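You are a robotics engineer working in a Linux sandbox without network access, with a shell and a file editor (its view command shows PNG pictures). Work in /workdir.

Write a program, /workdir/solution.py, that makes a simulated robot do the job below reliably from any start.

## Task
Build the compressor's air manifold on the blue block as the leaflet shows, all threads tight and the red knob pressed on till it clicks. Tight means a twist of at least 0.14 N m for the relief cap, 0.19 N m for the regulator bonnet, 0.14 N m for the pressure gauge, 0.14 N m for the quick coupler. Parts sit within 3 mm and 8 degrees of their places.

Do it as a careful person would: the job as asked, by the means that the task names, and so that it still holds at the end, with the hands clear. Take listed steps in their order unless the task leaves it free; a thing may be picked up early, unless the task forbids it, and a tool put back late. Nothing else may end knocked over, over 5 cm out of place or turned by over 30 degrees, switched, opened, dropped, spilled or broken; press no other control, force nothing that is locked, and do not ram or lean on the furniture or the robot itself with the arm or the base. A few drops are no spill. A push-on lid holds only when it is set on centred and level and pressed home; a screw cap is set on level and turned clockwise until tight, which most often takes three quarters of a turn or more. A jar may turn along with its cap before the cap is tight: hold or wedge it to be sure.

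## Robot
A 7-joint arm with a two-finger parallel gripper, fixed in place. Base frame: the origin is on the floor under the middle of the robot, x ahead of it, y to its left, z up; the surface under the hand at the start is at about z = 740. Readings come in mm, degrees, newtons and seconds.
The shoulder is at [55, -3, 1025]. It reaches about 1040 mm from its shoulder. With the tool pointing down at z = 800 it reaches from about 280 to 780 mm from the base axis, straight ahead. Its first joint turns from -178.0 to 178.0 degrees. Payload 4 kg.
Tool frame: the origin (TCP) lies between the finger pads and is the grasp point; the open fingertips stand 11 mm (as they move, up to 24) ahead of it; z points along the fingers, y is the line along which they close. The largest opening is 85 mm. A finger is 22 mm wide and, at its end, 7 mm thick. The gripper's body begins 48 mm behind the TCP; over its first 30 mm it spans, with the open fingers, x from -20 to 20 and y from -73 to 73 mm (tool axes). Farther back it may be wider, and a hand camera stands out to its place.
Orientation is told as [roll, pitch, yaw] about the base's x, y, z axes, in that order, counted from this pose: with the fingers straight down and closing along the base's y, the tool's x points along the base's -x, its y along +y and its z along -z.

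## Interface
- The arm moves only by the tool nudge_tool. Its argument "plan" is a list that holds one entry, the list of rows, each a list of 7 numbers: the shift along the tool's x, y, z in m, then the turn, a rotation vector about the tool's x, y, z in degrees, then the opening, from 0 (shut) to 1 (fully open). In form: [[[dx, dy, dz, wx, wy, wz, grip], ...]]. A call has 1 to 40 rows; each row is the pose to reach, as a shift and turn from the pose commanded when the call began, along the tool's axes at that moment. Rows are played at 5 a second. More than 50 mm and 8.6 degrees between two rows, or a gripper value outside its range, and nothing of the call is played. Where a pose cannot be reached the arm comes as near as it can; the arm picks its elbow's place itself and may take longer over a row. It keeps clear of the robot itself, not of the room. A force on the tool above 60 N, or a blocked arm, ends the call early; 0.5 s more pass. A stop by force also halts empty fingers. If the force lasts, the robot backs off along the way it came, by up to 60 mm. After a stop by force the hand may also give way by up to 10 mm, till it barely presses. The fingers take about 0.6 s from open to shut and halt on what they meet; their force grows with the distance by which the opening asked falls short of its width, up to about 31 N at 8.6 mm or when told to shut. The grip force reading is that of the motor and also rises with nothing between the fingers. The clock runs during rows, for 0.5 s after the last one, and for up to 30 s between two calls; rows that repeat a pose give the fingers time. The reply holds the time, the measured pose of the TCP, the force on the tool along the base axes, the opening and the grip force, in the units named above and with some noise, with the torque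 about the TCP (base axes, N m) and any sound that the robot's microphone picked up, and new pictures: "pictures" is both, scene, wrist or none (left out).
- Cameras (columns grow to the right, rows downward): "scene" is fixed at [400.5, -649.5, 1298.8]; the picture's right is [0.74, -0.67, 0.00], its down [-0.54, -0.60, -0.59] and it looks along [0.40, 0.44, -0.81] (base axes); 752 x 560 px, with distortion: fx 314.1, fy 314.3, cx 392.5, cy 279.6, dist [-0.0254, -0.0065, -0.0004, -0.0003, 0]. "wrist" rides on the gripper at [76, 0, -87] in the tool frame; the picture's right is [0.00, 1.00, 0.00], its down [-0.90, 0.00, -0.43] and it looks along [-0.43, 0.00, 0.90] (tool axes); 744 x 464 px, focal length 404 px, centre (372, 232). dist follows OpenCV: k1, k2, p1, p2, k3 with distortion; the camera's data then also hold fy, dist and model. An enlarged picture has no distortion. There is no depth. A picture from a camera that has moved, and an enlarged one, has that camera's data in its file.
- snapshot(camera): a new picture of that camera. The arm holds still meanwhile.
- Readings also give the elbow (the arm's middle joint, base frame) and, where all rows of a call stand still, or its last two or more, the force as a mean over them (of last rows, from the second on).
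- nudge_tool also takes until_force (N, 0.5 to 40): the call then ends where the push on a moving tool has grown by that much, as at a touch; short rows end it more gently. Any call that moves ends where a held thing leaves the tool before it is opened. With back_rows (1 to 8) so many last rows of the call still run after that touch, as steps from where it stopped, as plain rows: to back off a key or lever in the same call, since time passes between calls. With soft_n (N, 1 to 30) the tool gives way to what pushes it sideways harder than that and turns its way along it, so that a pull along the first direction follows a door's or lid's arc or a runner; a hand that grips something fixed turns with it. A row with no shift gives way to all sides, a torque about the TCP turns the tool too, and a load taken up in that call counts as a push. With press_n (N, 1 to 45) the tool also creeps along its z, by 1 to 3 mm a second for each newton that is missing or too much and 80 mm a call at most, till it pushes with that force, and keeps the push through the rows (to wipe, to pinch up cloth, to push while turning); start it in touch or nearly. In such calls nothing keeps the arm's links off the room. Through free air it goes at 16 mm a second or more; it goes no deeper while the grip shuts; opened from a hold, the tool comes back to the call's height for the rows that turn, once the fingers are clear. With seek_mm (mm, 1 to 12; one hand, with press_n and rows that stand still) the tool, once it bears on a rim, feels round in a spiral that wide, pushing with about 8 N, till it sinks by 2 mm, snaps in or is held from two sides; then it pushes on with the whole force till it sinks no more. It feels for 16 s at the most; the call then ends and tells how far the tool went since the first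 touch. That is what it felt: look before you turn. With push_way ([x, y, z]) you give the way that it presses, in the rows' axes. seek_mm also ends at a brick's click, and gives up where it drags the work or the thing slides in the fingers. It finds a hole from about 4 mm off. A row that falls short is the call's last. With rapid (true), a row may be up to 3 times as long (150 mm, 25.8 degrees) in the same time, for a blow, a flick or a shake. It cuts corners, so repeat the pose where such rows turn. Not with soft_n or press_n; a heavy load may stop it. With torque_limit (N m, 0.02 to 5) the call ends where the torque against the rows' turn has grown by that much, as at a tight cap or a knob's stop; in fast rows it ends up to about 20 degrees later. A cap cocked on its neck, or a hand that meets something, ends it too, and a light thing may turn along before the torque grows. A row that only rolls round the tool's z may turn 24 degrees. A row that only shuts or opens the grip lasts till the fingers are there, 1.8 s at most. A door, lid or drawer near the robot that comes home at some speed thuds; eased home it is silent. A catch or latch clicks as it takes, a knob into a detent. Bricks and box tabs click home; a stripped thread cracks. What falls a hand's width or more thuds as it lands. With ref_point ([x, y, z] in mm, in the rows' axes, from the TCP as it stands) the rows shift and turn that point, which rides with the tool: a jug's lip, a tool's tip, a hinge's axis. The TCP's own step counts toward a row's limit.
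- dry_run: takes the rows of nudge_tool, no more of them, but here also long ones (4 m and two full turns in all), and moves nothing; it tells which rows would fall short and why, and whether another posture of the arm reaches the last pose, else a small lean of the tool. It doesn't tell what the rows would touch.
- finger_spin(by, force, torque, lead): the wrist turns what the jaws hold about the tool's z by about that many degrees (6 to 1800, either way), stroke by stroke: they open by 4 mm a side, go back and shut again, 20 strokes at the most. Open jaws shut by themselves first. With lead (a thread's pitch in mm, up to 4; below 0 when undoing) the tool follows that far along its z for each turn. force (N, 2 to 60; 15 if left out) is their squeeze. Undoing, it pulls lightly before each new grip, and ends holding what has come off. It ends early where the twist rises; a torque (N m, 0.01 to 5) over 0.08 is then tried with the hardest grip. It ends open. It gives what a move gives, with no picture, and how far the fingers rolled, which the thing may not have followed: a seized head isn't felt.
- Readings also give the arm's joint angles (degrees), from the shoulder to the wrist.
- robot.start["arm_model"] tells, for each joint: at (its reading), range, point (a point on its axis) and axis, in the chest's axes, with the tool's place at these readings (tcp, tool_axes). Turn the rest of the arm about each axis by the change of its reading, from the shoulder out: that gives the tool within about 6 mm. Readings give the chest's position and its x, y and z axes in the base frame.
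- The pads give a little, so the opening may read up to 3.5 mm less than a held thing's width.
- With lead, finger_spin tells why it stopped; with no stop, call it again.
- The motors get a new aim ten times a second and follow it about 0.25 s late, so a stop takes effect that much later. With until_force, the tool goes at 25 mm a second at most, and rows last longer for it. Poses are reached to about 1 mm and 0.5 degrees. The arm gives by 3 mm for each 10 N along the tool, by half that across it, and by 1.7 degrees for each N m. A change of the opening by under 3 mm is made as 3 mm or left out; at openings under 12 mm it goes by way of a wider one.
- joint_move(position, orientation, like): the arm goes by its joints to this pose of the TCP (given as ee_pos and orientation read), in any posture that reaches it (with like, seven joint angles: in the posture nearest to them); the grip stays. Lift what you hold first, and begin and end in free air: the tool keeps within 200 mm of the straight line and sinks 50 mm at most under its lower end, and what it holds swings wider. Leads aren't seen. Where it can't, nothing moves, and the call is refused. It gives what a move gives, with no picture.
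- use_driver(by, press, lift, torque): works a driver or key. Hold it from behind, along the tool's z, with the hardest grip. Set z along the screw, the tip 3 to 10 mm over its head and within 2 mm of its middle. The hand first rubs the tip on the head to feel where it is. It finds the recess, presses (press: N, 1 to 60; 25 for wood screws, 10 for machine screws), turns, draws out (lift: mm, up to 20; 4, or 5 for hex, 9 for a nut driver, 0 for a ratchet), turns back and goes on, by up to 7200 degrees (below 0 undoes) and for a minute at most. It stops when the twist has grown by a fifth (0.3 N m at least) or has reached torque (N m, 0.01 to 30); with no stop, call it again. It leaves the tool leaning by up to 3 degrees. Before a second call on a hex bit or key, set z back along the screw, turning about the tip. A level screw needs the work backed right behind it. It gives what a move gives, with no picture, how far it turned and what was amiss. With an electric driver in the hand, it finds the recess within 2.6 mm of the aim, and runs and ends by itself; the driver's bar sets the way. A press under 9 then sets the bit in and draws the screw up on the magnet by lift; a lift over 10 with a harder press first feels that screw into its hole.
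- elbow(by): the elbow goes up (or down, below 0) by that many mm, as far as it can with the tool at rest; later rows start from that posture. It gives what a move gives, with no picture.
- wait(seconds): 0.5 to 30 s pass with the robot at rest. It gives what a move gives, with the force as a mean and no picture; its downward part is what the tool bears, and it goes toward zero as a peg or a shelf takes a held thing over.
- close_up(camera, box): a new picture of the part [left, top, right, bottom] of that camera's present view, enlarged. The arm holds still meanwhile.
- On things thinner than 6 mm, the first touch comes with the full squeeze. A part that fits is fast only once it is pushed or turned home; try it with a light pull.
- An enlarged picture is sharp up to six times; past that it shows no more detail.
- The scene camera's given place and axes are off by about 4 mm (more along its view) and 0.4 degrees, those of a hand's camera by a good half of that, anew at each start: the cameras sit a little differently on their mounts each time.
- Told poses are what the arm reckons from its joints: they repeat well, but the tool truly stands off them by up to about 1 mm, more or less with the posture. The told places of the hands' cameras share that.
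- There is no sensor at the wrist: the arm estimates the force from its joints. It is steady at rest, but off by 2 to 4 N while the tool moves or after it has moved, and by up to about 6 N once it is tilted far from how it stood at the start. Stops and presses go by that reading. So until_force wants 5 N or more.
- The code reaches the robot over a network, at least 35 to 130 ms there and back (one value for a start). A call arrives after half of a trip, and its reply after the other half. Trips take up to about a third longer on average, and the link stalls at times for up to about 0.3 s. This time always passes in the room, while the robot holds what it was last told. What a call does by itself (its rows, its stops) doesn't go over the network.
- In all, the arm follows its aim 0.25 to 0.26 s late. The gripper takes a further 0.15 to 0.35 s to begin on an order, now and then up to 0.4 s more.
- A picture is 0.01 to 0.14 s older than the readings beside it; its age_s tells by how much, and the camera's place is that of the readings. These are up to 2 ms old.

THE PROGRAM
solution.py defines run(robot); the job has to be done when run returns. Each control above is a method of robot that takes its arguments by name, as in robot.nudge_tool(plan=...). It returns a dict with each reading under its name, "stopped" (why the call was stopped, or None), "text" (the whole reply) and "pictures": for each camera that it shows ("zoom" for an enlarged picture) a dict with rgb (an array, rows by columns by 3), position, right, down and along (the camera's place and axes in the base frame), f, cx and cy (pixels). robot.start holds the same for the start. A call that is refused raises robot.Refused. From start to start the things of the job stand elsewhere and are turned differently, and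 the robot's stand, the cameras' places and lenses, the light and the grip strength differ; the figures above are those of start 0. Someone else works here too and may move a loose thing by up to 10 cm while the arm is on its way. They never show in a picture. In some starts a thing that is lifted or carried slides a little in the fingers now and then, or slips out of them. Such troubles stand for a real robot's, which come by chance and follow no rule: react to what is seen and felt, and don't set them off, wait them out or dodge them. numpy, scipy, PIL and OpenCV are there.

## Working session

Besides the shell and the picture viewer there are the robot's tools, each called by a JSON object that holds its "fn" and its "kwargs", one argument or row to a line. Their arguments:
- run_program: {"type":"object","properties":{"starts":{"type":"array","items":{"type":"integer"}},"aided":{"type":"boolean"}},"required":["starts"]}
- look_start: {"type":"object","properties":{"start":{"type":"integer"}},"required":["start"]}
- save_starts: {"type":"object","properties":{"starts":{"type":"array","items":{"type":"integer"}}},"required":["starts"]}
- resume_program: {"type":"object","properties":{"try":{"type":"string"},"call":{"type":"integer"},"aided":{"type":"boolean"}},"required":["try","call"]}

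Start 0 reads:
t: 0.0
ee_pos: [274.8, -361.1, 1020.6]
orientation: [0.1, -0.1, -0.2]
contact_force: [0.0, 0.0, 0.0]
ft_torque: [0.0, 0.0, 0.0]
finger_gap: 85.1
grasp_force: 0.1
joint angles: [-58.4, 16.8, 1.5, 91.3, -0.6, 72.0, -120.2]
elbow: [118.9, -106.1, 1428.2]
chest position: [0.1, -0.0, 1024.9]
chest axes: [[1.0, -0.0004, 0.0], [0.0004, 1.0, 0.0], [0.0, 0.0, 1.0]]
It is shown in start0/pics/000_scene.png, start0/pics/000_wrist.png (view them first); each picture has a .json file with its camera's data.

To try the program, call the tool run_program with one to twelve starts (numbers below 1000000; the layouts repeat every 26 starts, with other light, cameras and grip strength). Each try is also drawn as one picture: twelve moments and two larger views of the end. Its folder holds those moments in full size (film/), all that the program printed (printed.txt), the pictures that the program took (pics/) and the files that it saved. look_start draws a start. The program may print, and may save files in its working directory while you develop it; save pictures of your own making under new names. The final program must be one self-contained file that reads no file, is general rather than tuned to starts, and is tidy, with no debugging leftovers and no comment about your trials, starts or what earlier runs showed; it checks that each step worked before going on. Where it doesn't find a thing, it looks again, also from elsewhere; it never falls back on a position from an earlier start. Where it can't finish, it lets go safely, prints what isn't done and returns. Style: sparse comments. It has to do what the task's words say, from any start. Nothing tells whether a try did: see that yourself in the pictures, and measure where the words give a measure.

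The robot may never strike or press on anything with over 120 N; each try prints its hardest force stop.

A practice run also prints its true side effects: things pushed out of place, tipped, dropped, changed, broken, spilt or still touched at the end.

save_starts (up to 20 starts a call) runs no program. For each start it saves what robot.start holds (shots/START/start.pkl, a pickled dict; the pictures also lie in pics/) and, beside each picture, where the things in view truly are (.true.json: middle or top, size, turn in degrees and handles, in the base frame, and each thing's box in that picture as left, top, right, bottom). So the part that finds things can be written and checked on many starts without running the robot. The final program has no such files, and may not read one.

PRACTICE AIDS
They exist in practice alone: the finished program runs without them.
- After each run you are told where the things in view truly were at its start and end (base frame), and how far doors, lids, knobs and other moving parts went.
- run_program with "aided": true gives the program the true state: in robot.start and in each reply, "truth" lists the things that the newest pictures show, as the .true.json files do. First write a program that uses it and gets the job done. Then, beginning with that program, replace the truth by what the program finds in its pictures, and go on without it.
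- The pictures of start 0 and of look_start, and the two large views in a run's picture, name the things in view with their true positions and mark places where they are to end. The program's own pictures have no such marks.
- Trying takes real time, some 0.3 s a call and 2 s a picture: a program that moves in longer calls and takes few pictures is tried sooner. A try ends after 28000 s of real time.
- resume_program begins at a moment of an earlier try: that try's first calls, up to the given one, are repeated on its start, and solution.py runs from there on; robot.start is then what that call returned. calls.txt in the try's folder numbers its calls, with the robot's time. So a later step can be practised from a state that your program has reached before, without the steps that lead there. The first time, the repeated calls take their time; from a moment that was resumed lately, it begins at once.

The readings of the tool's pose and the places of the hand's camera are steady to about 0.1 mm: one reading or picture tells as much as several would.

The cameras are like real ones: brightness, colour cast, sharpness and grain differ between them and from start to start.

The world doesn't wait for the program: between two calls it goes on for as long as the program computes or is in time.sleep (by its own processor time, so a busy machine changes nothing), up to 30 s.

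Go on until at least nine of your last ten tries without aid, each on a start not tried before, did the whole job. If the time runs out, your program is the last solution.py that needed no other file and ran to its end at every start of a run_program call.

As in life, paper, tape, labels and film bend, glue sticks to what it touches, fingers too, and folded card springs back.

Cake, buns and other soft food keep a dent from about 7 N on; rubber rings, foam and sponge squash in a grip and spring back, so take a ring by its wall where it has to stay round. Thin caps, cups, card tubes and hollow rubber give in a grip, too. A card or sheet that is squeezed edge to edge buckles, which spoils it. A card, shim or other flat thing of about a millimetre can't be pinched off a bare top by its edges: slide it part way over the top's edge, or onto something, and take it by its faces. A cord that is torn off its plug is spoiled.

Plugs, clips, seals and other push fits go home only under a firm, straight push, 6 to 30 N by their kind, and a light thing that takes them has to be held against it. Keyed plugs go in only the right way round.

```bash
cd /workdir; ls -laR . | head -50; cat start0/pics/*.json; nproc; free -g; python3 --version; python3 -c "import cv2, numpy, scipy; print(cv2.__version__, numpy.__version__, scipy.__version__)"
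```

```text
.:
total 16
drwxr-xr-x  4 agent agent 4096 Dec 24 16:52 .
drwxr-xr-x 22 root  root  4096 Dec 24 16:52 ..
drwxr-xr-x  2 agent agent 4096 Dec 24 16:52 pics
drwxr-xr-x  3 agent agent 4096 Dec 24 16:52 start0

./pics:
total 8
drwxr-xr-x 2 agent agent 4096 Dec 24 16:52 .
drwxr-xr-x 4 agent agent 4096 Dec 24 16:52 ..

./start0:
total 12
drwxr-xr-x 3 agent agent 4096 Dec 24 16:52 .
drwxr-xr-x 4 agent agent 4096 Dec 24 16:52 ..
drwxr-xr-x 2 agent agent 4096 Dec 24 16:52 pics

./start0/pics:
total 1100
drwxr-xr-x 2 agent agent   4096 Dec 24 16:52 .
drwxr-xr-x 3 agent agent   4096 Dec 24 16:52 ..
-rw-r--r-- 1 agent agent    277 Jan  1  1970 000_scene.json
-rw-r--r-- 1 agent agent 663217 Jan  1  1970 000_scene.png
-rw-r--r-- 1 agent agent    194 Jan  1  1970 000_wrist.json
-rw-r--r-- 1 agent agent 444824 Jan  1  1970 000_wrist.png
{"position": [400.5, -649.5, 1298.8], "right": [0.7431, -0.6692, 0.0], "down": [-0.5399, -0.5995, -0.5908], "along": [0.3954, 0.439, -0.8068], "f": 314.1, "cx": 392.5, "cy": 279.6, "fy": 314.3, "dist": [-0.0254, -0.0065, -0.0004, -0.0003, 0], "model": "radial", "age_s": 0.071}{"position": [198.6, -360.4, 1108.7], "right": [0.0015, 1.0, 0.0019], "down": [0.9018, -0.0022, 0.4322], "along": [0.4322, 0.0011, -0.9018], "f": 404.0, "cx": 372.0, "cy": 232.0, "age_s": 0.038}2
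               total        used        free      shared  buff/cache   available
Mem:               3           0           3           0           0           3
Swap:              0           0           0
Python 3.13.15
4.12.0 2.3.5 1.16.1
```

View /workdir/start0/pics/000_scene.png

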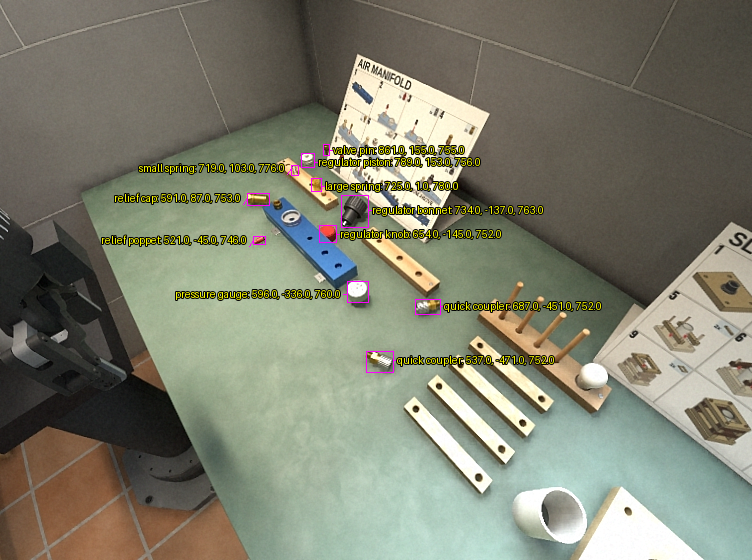

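View /workdir/start0/pics/000_wrist.png

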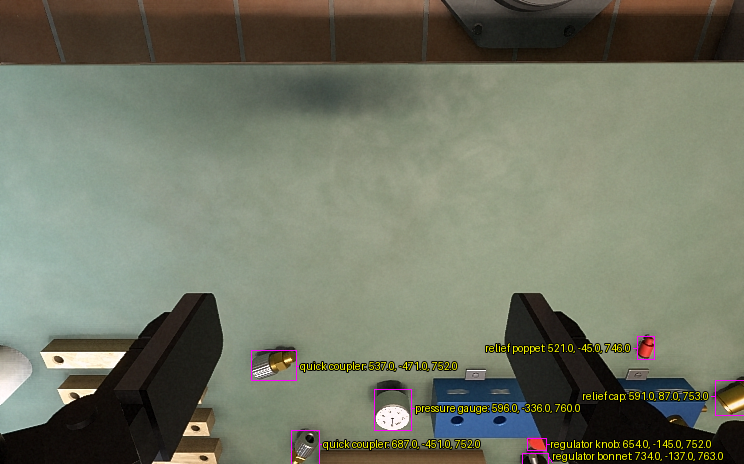

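{"fn": "save_starts", "kwargs": {
  "starts": [0,1,2,3,4,5,6,7,8,9,10,11,12]
}}

```text
shots/0: start.pkl, pics/000_scene.true.json, pics/000_wrist.true.json
shots/1: start.pkl, pics/000_scene.true.json, pics/000_wrist.true.json
shots/2: start.pkl, pics/000_scene.true.json, pics/000_wrist.true.json
shots/3: start.pkl, pics/000_scene.true.json, pics/000_wrist.true.json
shots/4: start.pkl, pics/000_scene.true.json, pics/000_wrist.true.json
shots/5: start.pkl, pics/000_scene.true.json, pics/000_wrist.true.json
shots/6: start.pkl, pics/000_scene.true.json, pics/000_wrist.true.json
shots/7: start.pkl, pics/000_scene.true.json, pics/000_wrist.true.json
shots/8: start.pkl, pics/000_scene.true.json, pics/000_wrist.true.json
shots/9: start.pkl, pics/000_scene.true.json, pics/000_wrist.true.json
shots/10: start.pkl, pics/000_scene.true.json, pics/000_wrist.true.json
shots/11: start.pkl, pics/000_scene.true.json, pics/000_wrist.true.json
shots/12: start.pkl, pics/000_scene.true.json, pics/000_wrist.true.json
```

```bash
cd /workdir; cat > solution.py <<'E'
import numpy as np
from PIL import Image
def run(robot):
    s = robot.start
    for k, v in s.items():
        if k != 'pictures':
            print(k, v)
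    r = robot.close_up(camera='scene', box=[320, 45, 500, 250])
    print(r['text'])
    print({k: v for k, v in r['pictures']['zoom'].items() if k != 'rgb'}, r['pictures']['zoom']['rgb'].shape)
    r = robot.close_up(camera='scene', box=[235, 130, 385, 310])
    r = robot.close_up(camera='scene', box=[330, 260, 460, 390])
E
```

```text
(no output)
```

{"fn": "run_program", "kwargs": {
  "starts": [0],
  "aided": true
}}

```text
start 0: the program ran to its end; ended at 0 s after 3 calls; force stops 0; side effects: none; picture: runs/002_start0/film.png
truly, at the start (base frame, mm): relief poppet middle [521.0, -45.0, 746.0], turned -92.0 degrees; small spring middle [719.0, 103.0, 776.0], turned -160.0 degrees; valve pin middle [861.0, 155.0, 755.0], turned -132.0 degrees; regulator piston middle [789.0, 153.0, 756.0], turned -33.0 degrees; large spring middle [725.0, 1.0, 780.0], turned 176.0 degrees; relief cap middle [591.0, 87.0, 753.0], turned -44.0 degrees; regulator bonnet middle [734.0, -137.0, 763.0], turned -162.0 degrees; regulator knob middle [654.0, -145.0, 752.0], turned 52.0 degrees; pressure gauge middle [596.0, -336.0, 760.0], turned 133.0 degrees; quick coupler middle [687.0, -451.0, 752.0], turned -28.0 degrees; quick coupler middle [537.0, -471.0, 752.0], turned 113.0 degrees
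truly, at the end (base frame, mm): relief poppet middle [521.0, -45.0, 746.0], turned -92.0 degrees; small spring middle [719.0, 103.0, 776.0], turned -160.0 degrees; valve pin middle [861.0, 155.0, 755.0], turned -132.0 degrees; regulator piston middle [789.0, 153.0, 756.0], turned -33.0 degrees; large spring middle [725.0, 1.0, 780.0], turned 176.0 degrees; relief cap middle [591.0, 87.0, 753.0], turned -44.0 degrees; regulator bonnet middle [734.0, -137.0, 763.0], turned -162.0 degrees; regulator knob middle [654.0, -145.0, 752.0], turned 52.0 degrees; pressure gauge middle [596.0, -336.0, 760.0], turned 133.0 degrees; quick coupler middle [687.0, -451.0, 752.0], turned -28.0 degrees; quick coupler middle [537.0, -471.0, 752.0], turned 113.0 degrees
tilt': 90, 'foot_top_z': [737.0, 755.0]}, {'name': 'small spring', 'centre': [719.0, 103.0, 776.0], 'size': [13.0, 12.0, 24.0], 'yaw': -160.0, 'tilt': 0, 'foot_top_z': [764.0, 788.0]}, {'name': 'valve pin', 'centre': [861.0, 155.0, 755.0], 'size': [17.0, 17.0, 31.0], 'yaw': -132.0, 'tilt': 0, 'foot_top_z': [740.0, 771.0]}, {'name': 'regulator piston', 'centre': [789.0, 153.0, 756.0], 'size': [36.0, 36.0, 32.0], 'yaw': -33.0, 'tilt': 0, 'foot_top_z': [740.0, 772.0]}, {'name': 'large spring', 'centre': [725.0, 1.0, 780.0], 'size': [21.0, 20.0, 32.0], 'yaw': 176.0, 'tilt': 0, 'foot_top_z': [764.0, 796.0]}, {'name': 'relief cap', 'centre': [591.0, 87.0, 753.0], 'size': [28.0, 28.0, 50.0], 'yaw': -44.0, 'tilt': 94, 'foot_top_z': [738.0, 769.0]}, {'name': 'regulator bonnet', 'centre': [734.0, -137.0, 763.0], 'size': [52.0, 52.0, 75.0], 'yaw': -162.0, 'tilt': 108, 'foot_top_z': [727.0, 799.0]}, {'name': 'regulator knob', 'centre': [654.0, -145.0, 752.0], 'size': [38.0, 38.0, 25.0], 'yaw': 52.0, 'tilt': 0, 'foot_top_z': [740.0, 765.0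]}, {'name': 'pressure gauge', 'centre': [596.0, -336.0, 760.0], 'size': [42.0, 42.0, 40.0], 'yaw': 133.0, 'tilt': 0, 'foot_top_z': [740.0, 780.0]}, {'name': 'quick coupler', 'centre': [687.0, -451.0, 752.0], 'size': [25.0, 25.0, 48.0], 'yaw': -28.0, 'tilt': 90, 'foot_top_z': [740.0, 765.0]}, {'name': 'quick coupler', 'centre': [537.0, -471.0, 752.0], 'size': [25.0, 25.0, 48.0], 'yaw': 113.0, 'tilt': 90, 'foot_top_z': [740.0, 765.0]}]
arm_model {'at': [-58.38, 16.77, 1.51, 91.31, -0.6, 71.98, -120.17], 'range': [[-175.0, 175.0], [-126.0, 126.0], [-175.0, 175.0], [2.0, 145.0], [-175.0, 175.0], [-117.0, 117.0], [-175.0, 175.0]], 'point': [[60.0, 0.0, -128.4], [55.4, -2.8, 0.0], [81.8, -57.8, 201.4], [119.1, -106.3, 402.8], [223.8, -274.7, 338.1], [274.3, -361.8, 305.3], [274.8, -361.4, 137.8]], 'axis': [[0.0, 0.0, 1.0], [0.8516, 0.5242, 0.0], [-0.1512, 0.2457, -0.9575], [0.8645, 0.5025, -0.0076], [-0.4757, 0.8231, 0.3102], [0.8662, 0.4998, 0.0023], [-0.0015, -0.0019, 1.0]], 'slides': [False, False, False, False, False, False, False], 'tcp': [275.0, -361.1, -4.2], 'tool_axes': [[-1.0, 0.0032, -0.0015], [0.0032, 1.0, 0.0019], [0.0015, 0.0019, -1.0]]}
2.67 times; it has an f, cx and cy of its own
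{'position': array([ 400.5, -649.5, 1298.8]), 'right': array([ 0.7431, -0.6692,  0.    ]), 'down': array([-0.5399, -0.5995, -0.5908]), 'along': array([ 0.3954,  0.439 , -0.8068]), 'f': 840.0, 'cx': 327.7, 'cy': 639.8, 'age_s': 0.085} (561, 752, 3)
```

```bash
cd /workdir; cat shots/0/pics/000_scene.true.json; echo; ls shots/0/pics
```

```text
{"time_s": 0.0, "things": [{"name": "relief poppet", "centre": [521.0, -45.0, 746.0], "size": [12.0, 12.0, 26.0], "yaw": -92.0, "tilt": 90, "foot_top_z": [737.0, 755.0], "box": [253, 236, 265, 244]}, {"name": "small spring", "centre": [719.0, 103.0, 776.0], "size": [13.0, 12.0, 24.0], "yaw": -160.0, "tilt": 0, "foot_top_z": [764.0, 788.0], "box": [291, 165, 298, 175]}, {"name": "valve pin", "centre": [861.0, 155.0, 755.0], "size": [17.0, 17.0, 31.0], "yaw": -132.0, "tilt": 0, "foot_top_z": [740.0, 771.0], "box": [323, 144, 329, 155]}, {"name": "regulator piston", "centre": [789.0, 153.0, 756.0], "size": [36.0, 36.0, 32.0], "yaw": -33.0, "tilt": 0, "foot_top_z": [740.0, 772.0], "box": [301, 153, 314, 167]}, {"name": "large spring", "centre": [725.0, 1.0, 780.0], "size": [21.0, 20.0, 32.0], "yaw": 176.0, "tilt": 0, "foot_top_z": [764.0, 796.0], "box": [311, 178, 321, 191]}, {"name": "relief cap", "centre": [591.0, 87.0, 753.0], "size": [28.0, 28.0, 50.0], "yaw": -44.0, "tilt": 94, "foot_top_z": [738.0, 769.0], "box": [247, 193, 269, 205]}, {"name": "regulator bonnet", "centre": [734.0, -137.0, 763.0], "size": [52.0, 52.0, 75.0], "yaw": -162.0, "tilt": 108, "foot_top_z": [727.0, 799.0], "box": [341, 195, 368, 227]}, {"name": "regulator knob", "centre": [654.0, -145.0, 752.0], "size": [38.0, 38.0, 25.0], "yaw": 52.0, "tilt": 0, "foot_top_z": [740.0, 765.0], "box": [319, 225, 336, 242]}, {"name": "pressure gauge", "centre": [596.0, -336.0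, 760.0], "size": [42.0, 42.0, 40.0], "yaw": 133.0, "tilt": 0, "foot_top_z": [740.0, 780.0], "box": [347, 281, 368, 302]}, {"name": "quick coupler", "centre": [687.0, -451.0, 752.0], "size": [25.0, 25.0, 48.0], "yaw": -28.0, "tilt": 90, "foot_top_z": [740.0, 765.0], "box": [415, 299, 440, 314]}, {"name": "quick coupler", "centre": [537.0, -471.0, 752.0], "size": [25.0, 25.0, 48.0], "yaw": 113.0, "tilt": 90, "foot_top_z": [740.0, 765.0], "box": [366, 351, 393, 372]}]}
000_scene.json
000_scene.png
000_scene.true.json
000_wrist.json
000_wrist.png
000_wrist.true.json
```

```bash
cd /workdir; ls -R runs/002_start0 | head -40; cat runs/002_start0/printed.txt | cut -c1-1500
```

```text
runs/002_start0:
calls.txt
film
film.png
pics
printed.txt
solution.py

runs/002_start0/film:
00_0s.png
01_0s.png
02_0s.png
03_0s.png
04_0s.png
05_0s.png
06_0s.png
07_0s.png
08_0s.png
09_0s.png
10_0s.png
11_0s.png

runs/002_start0/pics:
000_scene.json
000_scene.png
000_wrist.json
000_wrist.png
001_zoom.json
001_zoom.png
002_zoom.json
002_zoom.png
003_zoom.json
003_zoom.png
stopped None
text t: 0.0
ee_pos: [274.8, -361.1, 1020.6]
orientation: [0.1, -0.1, -0.2]
contact_force: [0.0, 0.0, 0.0]
ft_torque: [0.0, 0.0, 0.0]
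finger_gap: 85.1
grasp_force: 0.1
joint angles: [-58.4, 16.8, 1.5, 91.3, -0.6, 72.0, -120.2]
elbow: [118.9, -106.1, 1428.2]
chest position: [0.1, -0.0, 1024.9]
chest axes: [[1.0, -0.0004, 0.0], [0.0004, 1.0, 0.0], [0.0, 0.0, 1.0]]
t 0.0
ee_pos [274.8, -361.1, 1020.6]
orientation [0.1, -0.1, -0.2]
contact_force [0.0, 0.0, 0.0]
ft_torque [0.0, 0.0, 0.0]
finger_gap 85.1
grasp_force 0.1
joint angles [-58.4, 16.8, 1.5, 91.3, -0.6, 72.0, -120.2]
elbow [118.9, -106.1, 1428.2]
chest position [0.1, -0.0, 1024.9]
chest axes [[1.0, -0.0004, 0.0], [0.0004, 1.0, 0.0], [0.0, 0.0, 1.0]]
truth [{'name': 'relief poppet', 'centre': [521.0, -45.0, 746.0], 'size': [12.0, 12.0, 26.0], 'yaw': -92.0, 'tilt': 90, 'foot_top_z': [737.0, 755.0]}, {'name': 'small spring', 'centre': [719.0, 103.0, 776.0], 'size': [13.0, 12.0, 24.0], 'yaw': -160.0, 'tilt': 0, 'foot_top_z': [764.0, 788.0]}, {'name': 'valve pin', 'centre': [861.0, 155.0, 755.0], 'size': [17.0, 17.0, 31.0], 'yaw': -132.0, 'tilt': 0, 'foot_top_z': [740.0, 771.0]}, {'name': 'regulator piston', 'centre': [789.0, 153.0, 756.0], 'size': [36.0, 36.0, 32.0], 'yaw': -33.0, 'tilt': 0, 'foot_top_z': [740.0, 772.0]}, {'name': 'large spring', 'centre': [725.0, 1.0, 780.0], 'size': [21.0, 20.0, 32.0], 'yaw': 176.0, 'tilt': 0, 'foot_top_z': [764.0, 796.0]}, {'name': 'relief cap', 'centre': [591.0, 87.0, 753.0], 'size': [28.0, 28.0, 50.0], 'yaw': -44.0, 'tilt': 94, 'foot_top_z': [738.0, 769.0]}, {'name': 'regulator bonnet', 'centre': [734.0, -137.0, 763.0], 'size': [52.0, 52.0, 75.0], 'yaw': -162.0, 'tilt': 108, 'foot_top_z': [727.0, 799.0]}, {'name': 'regulator knob', 'centre': [654.0, -145.0, 752.0], 'size': [38.0, 38.0, 25.0], 'yaw': 52.0, 'tilt': 0, 'foot_top_z': [740.0, 765.0]}, {'name': 'pressure gauge', 'centre': [596.0, -336.0, 760.0], 'size':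 [42.0, 42.0, 40.0], 'yaw': 133.0, 'tilt': 0, 'foot_top_z': [740.0, 780.0]}, {'name': 'quick coupler', 'centre': [687.0, -451.0, 752.0], 'size': [25.0, 25.0, 48.0], 'yaw': -28.0, 'tilt': 90, 'foot_top_z': [740.0, 765.0]}, {'name': 'quick coupler', 'centre': [537.0, -471.0, 752.
arm_model {'at': [-58.38, 16.77, 1.51, 91.31, -0.6, 71.98, -120.17], 'range': [[-175.0, 175.0], [-126.0, 126.0], [-175.0, 175.0], [2.0, 145.0], [-175.0, 175.0], [-117.0, 117.0], [-175.0, 175.0]], 'point': [[60.0, 0.0, -128.4], [55.4, -2.8, 0.0], [81.8, -57.8, 201.4], [119.1, -106.3, 402.8], [223.8, -274.7, 338.1], [274.3, -361.8, 305.3], [274.8, -361.4, 137.8]], 'axis': [[0.0, 0.0, 1.0], [0.8516, 0.5242, 0.0], [-0.1512, 0.2457, -0.9575], [0.8645, 0.5025, -0.0076], [-0.4757, 0.8231, 0.3102], [0.8662, 0.4998, 0.0023], [-0.0015, -0.0019, 1.0]], 'slides': [False, False, False, False, False, False, False], 'tcp': [275.0, -361.1, -4.2], 'tool_axes': [[-1.0, 0.0032, -0.0015], [0.0032, 1.0, 0.0019], [0.0015, 0.0019, -1.0]]}
2.67 times; it has an f, cx and cy of its own
{'position': array([ 400.5, -649.5, 1298.8]), 'right': array([ 0.7431, -0.6692,  0.    ]), 'down': array([-0.5399, -0.5995, -0.5908]), 'along': array([ 0.3954,  0.439 , -0.8068]), 'f': 840.0, 'cx': 327.7, 'cy': 639.8, 'age_s': 0.085} (561, 752, 3)
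```

View /workdir/runs/002_start0/pics/001_zoom.png

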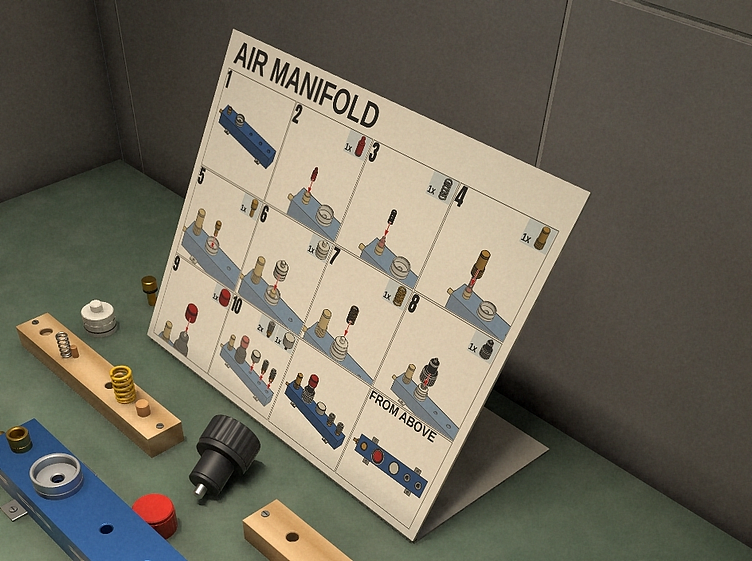

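View /workdir/runs/002_start0/pics/002_zoom.png

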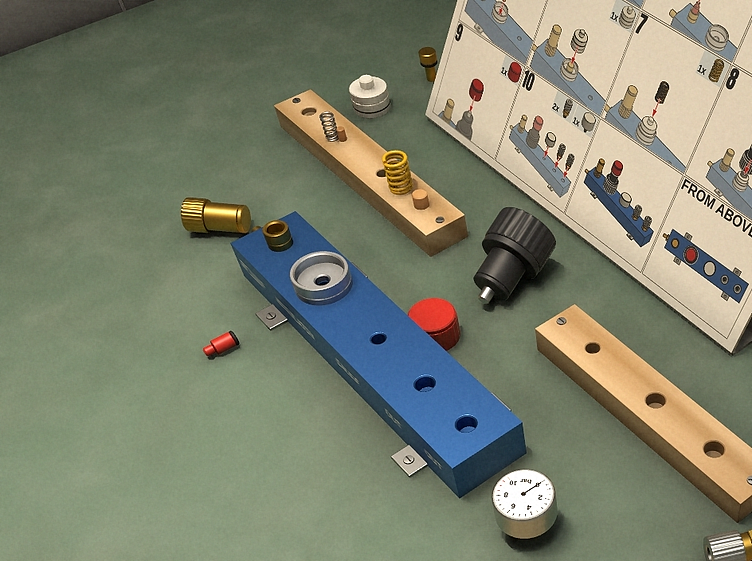

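View /workdir/runs/002_start0/film.png

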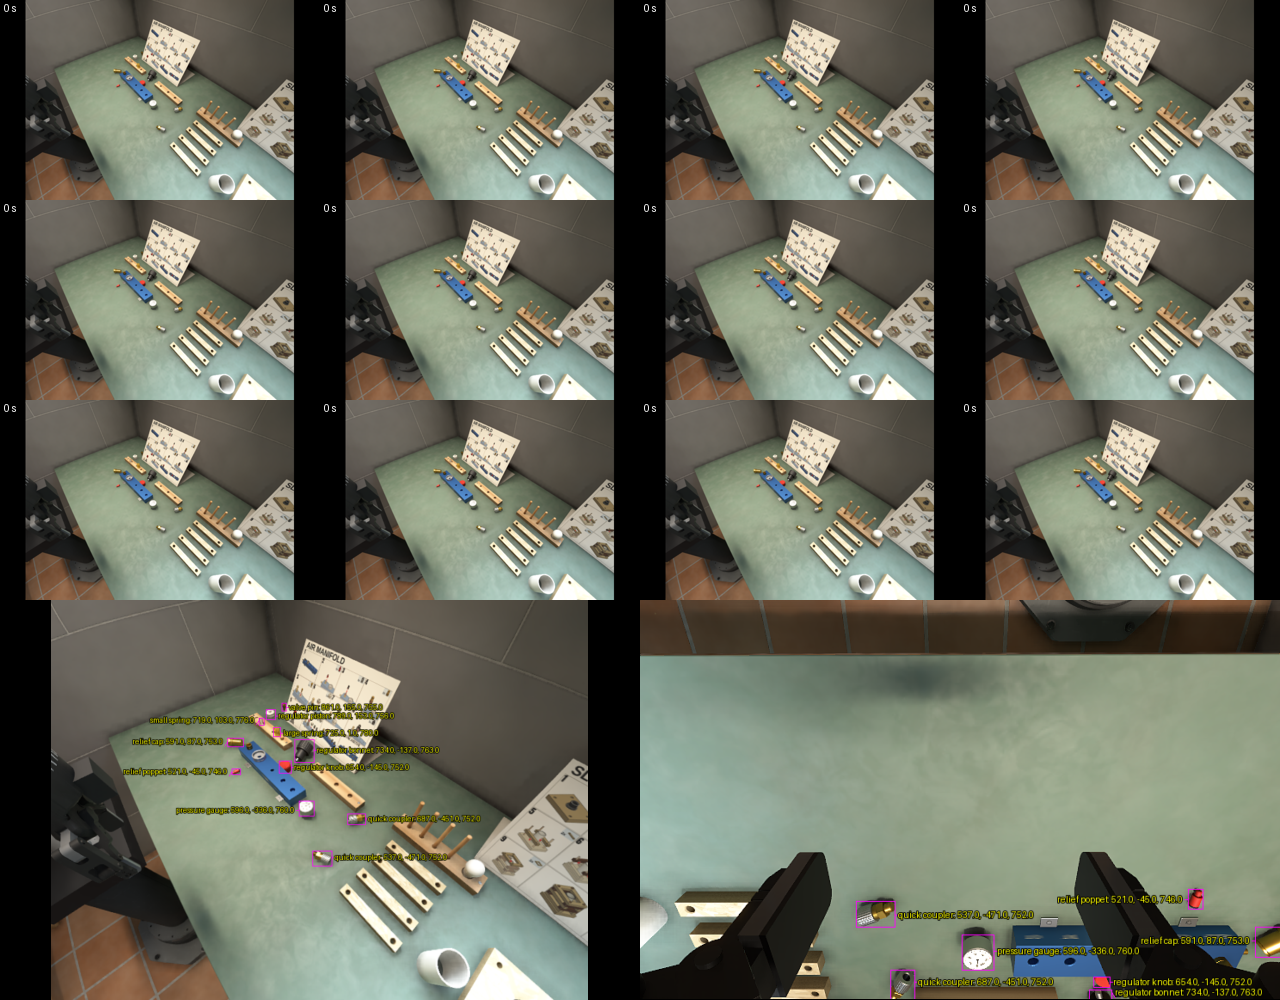

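```bash
cd /workdir; cat > show_truth.py <<'E'
import json,sys,pickle
for s in map(int,sys.argv[1:]):
    d=json.load(open(f'shots/{s}/pics/000_scene.true.json'))
    st=pickle.load(open(f'shots/{s}/start.pkl','rb'))
    print('start',s, st['ee_pos'], st['orientation'], st['chest position'], st['pictures']['scene']['position'], st['pictures']['scene']['f'], st['pictures']['scene']['rgb'].shape, st['pictures']['wrist']['f'], st['pictures']['wrist']['rgb'].shape)
    for t in d['things']:
        print('   %-18s'%t['name'],t['centre'],t['size'],t['yaw'],t['tilt'],t['foot_top_z'])
E
python3 show_truth.py 0 1 2 3 4 5 6 7 8 9 10 11 12
cat > solution.py <<'E'
import numpy as np
from PIL import Image
def run(robot):
    for box in ([335,60,425,130],[395,80,485,150],[325,95,415,165],[385,120,475,190],[320,130,410,200],[375,160,465,240]):
        r = robot.close_up(camera='scene', box=box)
E
```

```text
start 0 [274.8, -361.1, 1020.6] [0.1, -0.1, -0.2] [0.1, -0.0, 1024.9] [ 400.5 -649.5 1298.8] 314.1 (560, 752, 3) 404.0 (464, 744, 3)
   relief poppet      [521.0, -45.0, 746.0] [12.0, 12.0, 26.0] -92.0 90 [737.0, 755.0]
   small spring       [719.0, 103.0, 776.0] [13.0, 12.0, 24.0] -160.0 0 [764.0, 788.0]
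   valve pin          [861.0, 155.0, 755.0] [17.0, 17.0, 31.0] -132.0 0 [740.0, 771.0]
   regulator piston   [789.0, 153.0, 756.0] [36.0, 36.0, 32.0] -33.0 0 [740.0, 772.0]
   large spring       [725.0, 1.0, 780.0] [21.0, 20.0, 32.0] 176.0 0 [764.0, 796.0]
   relief cap         [591.0, 87.0, 753.0] [28.0, 28.0, 50.0] -44.0 94 [738.0, 769.0]
   regulator bonnet   [734.0, -137.0, 763.0] [52.0, 52.0, 75.0] -162.0 108 [727.0, 799.0]
   regulator knob     [654.0, -145.0, 752.0] [38.0, 38.0, 25.0] 52.0 0 [740.0, 765.0]
   pressure gauge     [596.0, -336.0, 760.0] [42.0, 42.0, 40.0] 133.0 0 [740.0, 780.0]
   quick coupler      [687.0, -451.0, 752.0] [25.0, 25.0, 48.0] -28.0 90 [740.0, 765.0]
   quick coupler      [537.0, -471.0, 752.0] [25.0, 25.0, 48.0] 113.0 90 [740.0, 765.0]
start 1 [130.4, -353.0, 1104.7] [0.0, 0.0, 0.0] [-0.1, -0.1, 1025.1] [ 399.9 -649.5 1458.6] 369.2 (560, 752, 3) 404.0 (464, 744, 3)
   relief poppet      [335.0, -593.0, 753.0] [12.0, 12.0, 26.0] 25.0 0 [740.0, 766.0]
   small spring       [532.0, -473.0, 776.0] [13.0, 12.0, 24.0] 136.0 0 [764.0, 788.0]
   valve pin          [391.0, -547.0, 755.0] [17.0, 17.0, 31.0] 103.0 0 [740.0, 771.0]
   regulator piston   [259.0, -486.0, 756.0] [36.0, 36.0, 32.0] -6.0 0 [740.0, 772.0]
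   large spring       [512.0, -523.0, 780.0] [21.0, 20.0, 32.0] 136.0 0 [764.0, 796.0]
   relief cap         [624.0, -336.0, 753.0] [28.0, 28.0, 50.0] -179.0 94 [738.0, 769.0]
   regulator bonnet   [32.0, -673.0, 763.0] [52.0, 52.0, 75.0] 144.0 108 [727.0, 799.0]
   regulator knob     [127.0, -758.0, 752.0] [38.0, 38.0, 25.0] 13.0 0 [740.0, 765.0]
   pressure gauge     [195.0, -584.0, 760.0] [42.0, 42.0, 40.0] 30.0 0 [740.0, 780.0]
   quick coupler      [243.0, -695.0, 753.0] [25.0, 25.0, 48.0] -104.0 90 [735.0, 770.0]
   quick coupler      [452.0, -609.0, 752.0] [25.0, 25.0, 48.0] 1.0 90 [740.0, 765.0]
start 2 [411.2, 296.9, 1038.7] [0.0, 0.0, -0.1] [-0.2, -0.1, 1024.8] [ 399.7 -649.4 1458.7] 343.7 (560, 752, 3) 404.0 (464, 744, 3)
   relief poppet      [738.0, 330.0, 753.0] [12.0, 12.0, 26.0] 46.0 0 [740.0, 766.0]
   small spring       [736.0, 205.0, 776.0] [13.0, 12.0, 24.0] -176.0 0 [764.0, 788.0]
   valve pin          [654.0, -90.0, 755.0] [17.0, 17.0, 31.0] -160.0 0 [740.0, 771.0]
   regulator piston   [458.0, 111.0, 756.0] [36.0, 36.0, 32.0] -15.0 0 [740.0, 772.0]
   large spring       [729.0, 94.0, 780.0] [21.0, 20.0, 32.0] 178.0 0 [764.0, 796.0]
   relief cap         [623.0, 280.0, 753.0] [28.0, 28.0, 50.0] 115.0 94 [738.0, 769.0]
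   regulator bonnet   [539.0, -367.0, 763.0] [52.0, 52.0, 75.0] -142.0 108 [727.0, 799.0]
   regulator knob     [649.0, -417.0, 752.0] [38.0, 38.0, 25.0] -148.0 0 [740.0, 765.0]
   pressure gauge     [652.0, 178.0, 760.0] [42.0, 42.0, 40.0] 14.0 0 [740.0, 780.0]
   quick coupler      [542.0, -219.0, 752.0] [25.0, 25.0, 48.0] -29.0 90 [740.0, 765.0]
   quick coupler      [683.0, -16.0, 752.0] [25.0, 25.0, 48.0] -151.0 90 [740.0, 765.0]
start 3 [302.8, -346.0, 1012.9] [0.0, 0.0, 0.0] [0.0, 0.0, 1024.9] [ 400.3 -649.6 1458.6] 395.1 (560, 752, 3) 404.0 (464, 744, 3)
   relief poppet      [677.0, -259.0, 753.0] [12.0, 12.0, 26.0] -143.0 0 [740.0, 766.0]
   small spring       [727.0, 6.0, 776.0] [13.0, 12.0, 24.0] -157.0 0 [764.0, 788.0]
   valve pin          [639.0, -24.0, 755.0] [17.0, 17.0, 31.0] -178.0 0 [740.0, 771.0]
   regulator piston   [566.0, 104.0, 756.0] [36.0, 36.0, 32.0] 72.0 0 [740.0, 772.0]
   large spring       [725.0, -130.0, 780.0] [21.0, 20.0, 32.0] 180.0 0 [764.0, 796.0]
   relief cap         [780.0, 103.0, 753.0] [28.0, 28.0, 50.0] 79.0 94 [738.0, 769.0]
   regulator bonnet   [744.0, -277.0, 763.0] [52.0, 52.0, 75.0] -79.0 108 [727.0, 799.0]
   regulator knob     [726.0, -561.0, 752.0] [38.0, 38.0, 25.0] 121.0 0 [740.0, 765.0]
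   pressure gauge     [617.0, -448.0, 760.0] [42.0, 42.0, 40.0] 87.0 0 [740.0, 780.0]
   quick coupler      [688.0, -407.0, 752.0] [25.0, 25.0, 48.0] -91.0 90 [740.0, 765.0]
   quick coupler      [541.0, -526.0, 752.0] [25.0, 25.0, 48.0] 165.0 90 [740.0, 765.0]
start 4 [323.6, -326.8, 1098.8] [0.0, 0.0, -0.1] [0.0, 0.0, 1024.8] [ 400.1 -499.4 1298.7] 385.5 (560, 752, 3) 404.0 (464, 744, 3)
   relief poppet      [794.0, 69.0, 746.0] [12.0, 12.0, 26.0] 147.0 90 [739.0, 753.0]
   small spring       [735.0, 118.0, 776.0] [13.0, 12.0, 24.0] -170.0 0 [764.0, 788.0]
   valve pin          [669.0, 207.0, 755.0] [17.0, 17.0, 31.0] -64.0 0 [740.0, 771.0]
   regulator piston   [489.0, 193.0, 756.0] [36.0, 36.0, 32.0] 92.0 0 [740.0, 772.0]
   large spring       [725.0, 23.0, 780.0] [21.0, 20.0, 32.0] -160.0 0 [764.0, 796.0]
   relief cap         [664.0, 10.0, 753.0] [28.0, 28.0, 50.0] -14.0 94 [738.0, 769.0]
   regulator bonnet   [539.0, -436.0, 763.0] [52.0, 52.0, 75.0] 59.0 108 [727.0, 799.0]
   regulator knob     [823.0, -460.0, 752.0] [38.0, 38.0, 25.0] -83.0 0 [740.0, 765.0]
   pressure gauge     [784.0, -213.0, 761.0] [42.0, 42.0, 40.0] -69.0 90 [731.0, 790.0]
   quick coupler      [764.0, -145.0, 753.0] [25.0, 25.0, 48.0] 18.0 90 [735.0, 770.0]
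   quick coupler      [600.0, -474.0, 752.0] [25.0, 25.0, 48.0] 131.0 90 [740.0, 765.0]
start 5 [304.1, 344.8, 1008.1] [0.0, 0.0, 0.0] [-0.1, -0.1, 1024.7] [ 399.9 -649.1 1458.9] 431.3 (560, 752, 3) 404.0 (464, 744, 3)
   relief poppet      [672.0, 432.0, 753.0] [12.0, 12.0, 26.0] 82.0 0 [740.0, 766.0]
   small spring       [712.0, 277.0, 776.0] [13.0, 12.0, 24.0] 176.0 0 [764.0, 788.0]
   valve pin          [546.0, 111.0, 755.0] [17.0, 17.0, 31.0] 108.0 0 [740.0, 771.0]
   regulator piston   [555.0, 237.0, 756.0] [36.0, 36.0, 32.0] 27.0 0 [740.0, 772.0]
   large spring       [731.0, 194.0, 780.0] [21.0, 20.0, 32.0] -177.0 0 [764.0, 796.0]
   relief cap         [572.0, 393.0, 753.0] [28.0, 28.0, 50.0] -88.0 94 [738.0, 769.0]
   regulator bonnet   [666.0, -82.0, 763.0] [52.0, 52.0, 75.0] 73.0 108 [727.0, 799.0]
   regulator knob     [450.0, 72.0, 752.0] [38.0, 38.0, 25.0] -79.0 0 [740.0, 765.0]
   pressure gauge     [740.0, 38.0, 760.0] [42.0, 42.0, 40.0] -104.0 0 [740.0, 780.0]
   quick coupler      [541.0, -274.0, 752.0] [25.0, 25.0, 48.0] 106.0 90 [740.0, 765.0]
   quick coupler      [787.0, -224.0, 752.0] [25.0, 25.0, 48.0] 81.0 90 [740.0, 765.0]
start 6 [335.9, -313.8, 1095.7] [0.0, 0.0, 0.0] [0.1, 0.1, 1024.6] [ 400.7 -499.5 1458.8] 336.5 (560, 752, 3) 404.0 (464, 744, 3)
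   relief poppet      [764.0, 220.0, 753.0] [12.0, 12.0, 26.0] 75.0 0 [740.0, 766.0]
   small spring       [728.0, 135.0, 776.0] [13.0, 12.0, 24.0] 168.0 0 [764.0, 788.0]
   valve pin          [695.0, 182.0, 755.0] [17.0, 17.0, 31.0] 17.0 0 [740.0, 771.0]
   regulator piston   [678.0, -60.0, 756.0] [36.0, 36.0, 32.0] -140.0 0 [740.0, 772.0]
   large spring       [725.0, 20.0, 780.0] [21.0, 20.0, 32.0] 179.0 0 [764.0, 796.0]
   relief cap         [576.0, 168.0, 753.0] [28.0, 28.0, 50.0] -156.0 94 [738.0, 769.0]
   regulator bonnet   [666.0, -289.0, 763.0] [52.0, 52.0, 75.0] 88.0 108 [727.0, 799.0]
   regulator knob     [600.0, -404.0, 752.0] [38.0, 38.0, 25.0] 102.0 0 [740.0, 765.0]
   pressure gauge     [659.0, 75.0, 760.0] [42.0, 42.0, 40.0] -84.0 0 [740.0, 780.0]
   quick coupler      [771.0, -59.0, 752.0] [25.0, 25.0, 48.0] -6.0 90 [740.0, 765.0]
   quick coupler      [771.0, -425.0, 752.0] [25.0, 25.0, 48.0] 55.0 90 [740.0, 765.0]
start 7 [497.9, -218.6, 1035.8] [0.0, 0.0, 0.0] [-0.0, 0.1, 1024.9] [ 400.7 -649.6 1458.8] 390.1 (560, 752, 3) 404.0 (464, 744, 3)
   relief poppet      [543.0, -116.0, 753.0] [12.0, 12.0, 26.0] -132.0 0 [740.0, 766.0]
   small spring       [714.0, 97.0, 776.0] [13.0, 12.0, 24.0] -180.0 0 [764.0, 788.0]
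   valve pin          [656.0, 169.0, 755.0] [17.0, 17.0, 31.0] 180.0 0 [740.0, 771.0]
   regulator piston   [453.0, -110.0, 756.0] [36.0, 36.0, 32.0] -16.0 0 [740.0, 772.0]
   large spring       [729.0, -49.0, 780.0] [21.0, 20.0, 32.0] -169.0 0 [764.0, 796.0]
   relief cap         [860.0, 67.0, 753.0] [28.0, 28.0, 50.0] -123.0 94 [738.0, 769.0]
   regulator bonnet   [741.0, -198.0, 763.0] [52.0, 52.0, 75.0] 70.0 108 [727.0, 799.0]
   regulator knob     [664.0, -409.0, 752.0] [38.0, 38.0, 25.0] -55.0 0 [740.0, 765.0]
   pressure gauge     [711.0, -140.0, 760.0] [42.0, 42.0, 40.0] 45.0 0 [740.0, 780.0]
   quick coupler      [684.0, -546.0, 752.0] [25.0, 25.0, 48.0] 25.0 90 [740.0, 765.0]
   quick coupler      [651.0, -222.0, 752.0] [25.0, 25.0, 48.0] -105.0 90 [740.0, 765.0]
start 8 [354.8, -299.3, 1028.4] [-0.1, -0.1, 0.0] [-0.1, -0.0, 1024.8] [ 400.2 -499.4 1298.6] 392.1 (560, 752, 3) 404.0 (464, 744, 3)
   relief poppet      [534.0, -128.0, 753.0] [12.0, 12.0, 26.0] -85.0 0 [740.0, 766.0]
   small spring       [720.0, 144.0, 776.0] [13.0, 12.0, 24.0] 153.0 0 [764.0, 788.0]
   valve pin          [768.0, 11.0, 755.0] [17.0, 17.0, 31.0] -154.0 0 [740.0, 771.0]
   regulator piston   [612.0, 252.0, 756.0] [36.0, 36.0, 32.0] 51.0 0 [740.0, 772.0]
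   large spring       [718.0, 15.0, 780.0] [21.0, 20.0, 32.0] -179.0 0 [764.0, 796.0]
   relief cap         [559.0, 34.0, 753.0] [28.0, 28.0, 50.0] 5.0 94 [738.0, 769.0]
   regulator bonnet   [732.0, -135.0, 763.0] [52.0, 52.0, 75.0] -20.0 108 [727.0, 799.0]
   regulator knob     [793.0, -368.0, 752.0] [38.0, 38.0, 25.0] -87.0 0 [740.0, 765.0]
   pressure gauge     [692.0, -498.0, 760.0] [42.0, 42.0, 40.0] 21.0 0 [740.0, 780.0]
   quick coupler      [559.0, -72.0, 752.0] [25.0, 25.0, 48.0] 88.0 90 [740.0, 765.0]
   quick coupler      [678.0, -275.0, 752.0] [25.0, 25.0, 48.0] -111.0 90 [740.0, 765.0]
start 9 [550.7, -62.9, 1018.1] [0.1, -0.1, -0.1] [0.1, 0.1, 1024.9] [ 400. -649. 1299.] 400.3 (560, 752, 3) 404.0 (464, 744, 3)
   relief poppet      [654.0, 40.0, 753.0] [12.0, 12.0, 26.0] 167.0 0 [740.0, 766.0]
   small spring       [732.0, 202.0, 776.0] [13.0, 12.0, 24.0] -176.0 0 [764.0, 788.0]
   valve pin          [717.0, -28.0, 755.0] [17.0, 17.0, 31.0] -153.0 0 [740.0, 771.0]
   regulator piston   [559.0, 204.0, 756.0] [36.0, 36.0, 32.0] 108.0 0 [740.0, 772.0]
   large spring       [725.0, 95.0, 780.0] [21.0, 20.0, 32.0] -169.0 0 [764.0, 796.0]
   relief cap         [675.0, 240.0, 753.0] [28.0, 28.0, 50.0] -56.0 94 [738.0, 769.0]
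   regulator bonnet   [520.0, -253.0, 763.0] [52.0, 52.0, 75.0] -171.0 108 [727.0, 799.0]
   regulator knob     [762.0, -90.0, 752.0] [38.0, 38.0, 25.0] -63.0 0 [740.0, 765.0]
   pressure gauge     [659.0, -405.0, 760.0] [42.0, 42.0, 40.0] 126.0 180 [740.0, 780.0]
   quick coupler      [775.0, -311.0, 753.0] [25.0, 25.0, 48.0] 31.0 90 [740.0, 765.0]
   quick coupler      [599.0, -397.0, 752.0] [25.0, 25.0, 48.0] -83.0 90 [740.0, 765.0]
   manifold leaflet   [917.0, -91.0, 873.0] [420.0, 193.0, 265.0] -91.0 0 [740.0, 1005.0]
start 10 [438.1, -139.8, 1094.8] [0.0, 0.0, 0.0] [-0.1, -0.0, 1024.8] [  52.  -649.6 1457.6] 359.4 (560, 752, 3) 404.0 (464, 744, 3)
   relief poppet      [653.0, -214.0, 753.0] [12.0, 12.0, 26.0] 162.0 0 [740.0, 766.0]
   small spring       [735.0, 14.0, 776.0] [13.0, 12.0, 24.0] 176.0 0 [764.0, 788.0]
   valve pin          [788.0, 71.0, 755.0] [17.0, 17.0, 31.0] 119.0 0 [740.0, 771.0]
   regulator piston   [757.0, -194.0, 756.0] [36.0, 36.0, 32.0] 36.0 0 [740.0, 772.0]
   large spring       [725.0, -110.0, 780.0] [21.0, 20.0, 32.0] 172.0 0 [764.0, 796.0]
   relief cap         [532.0, -73.0, 753.0] [28.0, 28.0, 50.0] -94.0 94 [738.0, 769.0]
   regulator bonnet   [487.0, -546.0, 763.0] [52.0, 52.0, 75.0] 22.0 108 [727.0, 799.0]
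   regulator knob     [639.0, -482.0, 752.0] [38.0, 38.0, 25.0] -60.0 0 [740.0, 765.0]
   pressure gauge     [681.0, -265.0, 760.0] [42.0, 42.0, 40.0] 97.0 0 [740.0, 780.0]
   quick coupler      [612.0, -414.0, 752.0] [25.0, 25.0, 48.0] 25.0 90 [740.0, 765.0]
   quick coupler      [557.0, -382.0, 752.0] [25.0, 25.0, 48.0] 64.0 90 [740.0, 765.0]
start 11 [343.6, -305.8, 1073.8] [0.0, 0.0, 0.0] [0.1, 0.1, 1024.8] [ 220.6  499.2 1299.1] 429.3 (560, 752, 3) 404.0 (464, 744, 3)
   relief poppet      [797.0, 361.0, 753.0] [12.0, 12.0, 26.0] 138.0 0 [740.0, 766.0]
   small spring       [728.0, 267.0, 776.0] [13.0, 12.0, 24.0] 157.0 0 [764.0, 788.0]
   valve pin          [714.0, 63.0, 755.0] [17.0, 17.0, 31.0] -39.0 0 [740.0, 771.0]
   regulator piston   [505.0, 30.0, 756.0] [36.0, 36.0, 32.0] 92.0 0 [740.0, 772.0]
   large spring       [725.0, 170.0, 780.0] [21.0, 20.0, 32.0] 180.0 0 [764.0, 796.0]
   relief cap         [666.0, 380.0, 753.0] [28.0, 28.0, 50.0] -174.0 94 [738.0, 769.0]
   regulator bonnet   [845.0, -236.0, 763.0] [52.0, 52.0, 75.0] -47.0 108 [727.0, 799.0]
   regulator knob     [607.0, -179.0, 752.0] [38.0, 38.0, 25.0] -9.0 0 [740.0, 765.0]
   pressure gauge     [627.0, -227.0, 760.0] [42.0, 42.0, 40.0] -12.0 180 [740.0, 780.0]
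   quick coupler      [768.0, -99.0, 752.0] [25.0, 25.0, 48.0] 123.0 90 [740.0, 765.0]
   quick coupler      [563.0, -60.0, 754.0] [25.0, 25.0, 48.0] -95.0 93 [740.0, 768.0]
   long slat          [525.0, -445.0, 751.0] [164.0, 24.0, 22.0] -90.0 0 [740.0, 762.0]
   long slat          [581.0, -445.0, 751.0] [164.0, 24.0, 22.0] -90.0 0 [740.0, 762.0]
start 12 [372.9, -262.2, 1008.9] [0.0, -0.1, 0.0] [0.1, -0.2, 1024.6] [ 400.3 -649.  1299. ] 402.5 (560, 752, 3) 404.0 (464, 744, 3)
   relief poppet      [795.0, 115.0, 746.0] [12.0, 12.0, 26.0] 95.0 90 [739.0, 753.0]
   small spring       [727.0, 216.0, 776.0] [13.0, 12.0, 24.0] -170.0 0 [764.0, 788.0]
   valve pin          [542.0, -26.0, 755.0] [17.0, 17.0, 31.0] -101.0 0 [740.0, 771.0]
   regulator piston   [661.0, 5.0, 756.0] [36.0, 36.0, 32.0] -116.0 0 [740.0, 772.0]
   large spring       [725.0, 70.0, 780.0] [21.0, 20.0, 32.0] 180.0 0 [764.0, 796.0]
   relief cap         [429.0, 235.0, 753.0] [28.0, 28.0, 50.0] 169.0 94 [738.0, 769.0]
   regulator bonnet   [745.0, -73.0, 763.0] [52.0, 52.0, 75.0] -152.0 108 [727.0, 799.0]
   regulator knob     [460.0, -138.0, 752.0] [38.0, 38.0, 25.0] -75.0 0 [740.0, 765.0]
   pressure gauge     [671.0, -196.0, 760.0] [42.0, 42.0, 40.0] 54.0 0 [740.0, 780.0]
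   quick coupler      [811.0, -326.0, 752.0] [25.0, 25.0, 48.0] 165.0 90 [740.0, 765.0]
   quick coupler      [635.0, -334.0, 752.0] [25.0, 25.0, 48.0] 102.0 90 [740.0, 765.0]
   long slat          [525.0, -545.0, 751.0] [164.0, 24.0, 22.0] -90.0 0 [740.0, 762.0]
   long slat          [581.0, -545.0, 751.0] [164.0, 24.0, 22.0] -90.0 0 [740.0, 762.0]
```

{"fn": "run_program", "kwargs": {
  "starts": [0]
}}

```text
start 0: the program ran to its end; ended at 0 s after 6 calls; force stops 0; side effects: none; picture: runs/003_start0/film.png
truly, at the start (base frame, mm): relief poppet middle [521.0, -45.0, 746.0], turned -92.0 degrees; small spring middle [719.0, 103.0, 776.0], turned -160.0 degrees; valve pin middle [861.0, 155.0, 755.0], turned -132.0 degrees; regulator piston middle [789.0, 153.0, 756.0], turned -33.0 degrees; large spring middle [725.0, 1.0, 780.0], turned 176.0 degrees; relief cap middle [591.0, 87.0, 753.0], turned -44.0 degrees; regulator bonnet middle [734.0, -137.0, 763.0], turned -162.0 degrees; regulator knob middle [654.0, -145.0, 752.0], turned 52.0 degrees; pressure gauge middle [596.0, -336.0, 760.0], turned 133.0 degrees; quick coupler middle [687.0, -451.0, 752.0], turned -28.0 degrees; quick coupler middle [537.0, -471.0, 752.0], turned 113.0 degrees
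truly, at the end (base frame, mm): relief poppet middle [521.0, -45.0, 746.0], turned -92.0 degrees; small spring middle [719.0, 103.0, 776.0], turned -160.0 degrees; valve pin middle [861.0, 155.0, 755.0], turned -132.0 degrees; regulator piston middle [789.0, 153.0, 756.0], turned -33.0 degrees; large spring middle [725.0, 1.0, 780.0], turned 176.0 degrees; relief cap middle [591.0, 87.0, 753.0], turned -44.0 degrees; regulator bonnet middle [734.0, -137.0, 763.0], turned -162.0 degrees; regulator knob middle [654.0, -145.0, 752.0], turned 52.0 degrees; pressure gauge middle [596.0, -336.0, 760.0], turned 133.0 degrees; quick coupler middle [687.0, -451.0, 752.0], turned -28.0 degrees; quick coupler middle [537.0, -471.0, 752.0], turned 113.0 degrees
```

```bash
cd /workdir; python3 - <<'E'
from PIL import Image
ims=[Image.open(f'runs/003_start0/pics/00{i}_zoom.png') for i in range(1,7)]
W,H=ims[0].size
o=Image.new('RGB',(2*W,3*H))
for i,m in enumerate(ims): o.paste(m,((i%2)*W,(i//2)*H))
o.save('pics/leaf.png')
ims=[Image.open(f'shots/{i}/pics/000_scene.png') for i in range(1,13)]
for j in range(2):
    o=Image.new('RGB',(2*W,3*H))
    for i,m in enumerate(ims[6*j:6*j+6]): o.paste(m,((i%2)*W,(i//2)*H))
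    o.save(f'pics/st{j}.png')
E
```

```text
(no output)
```

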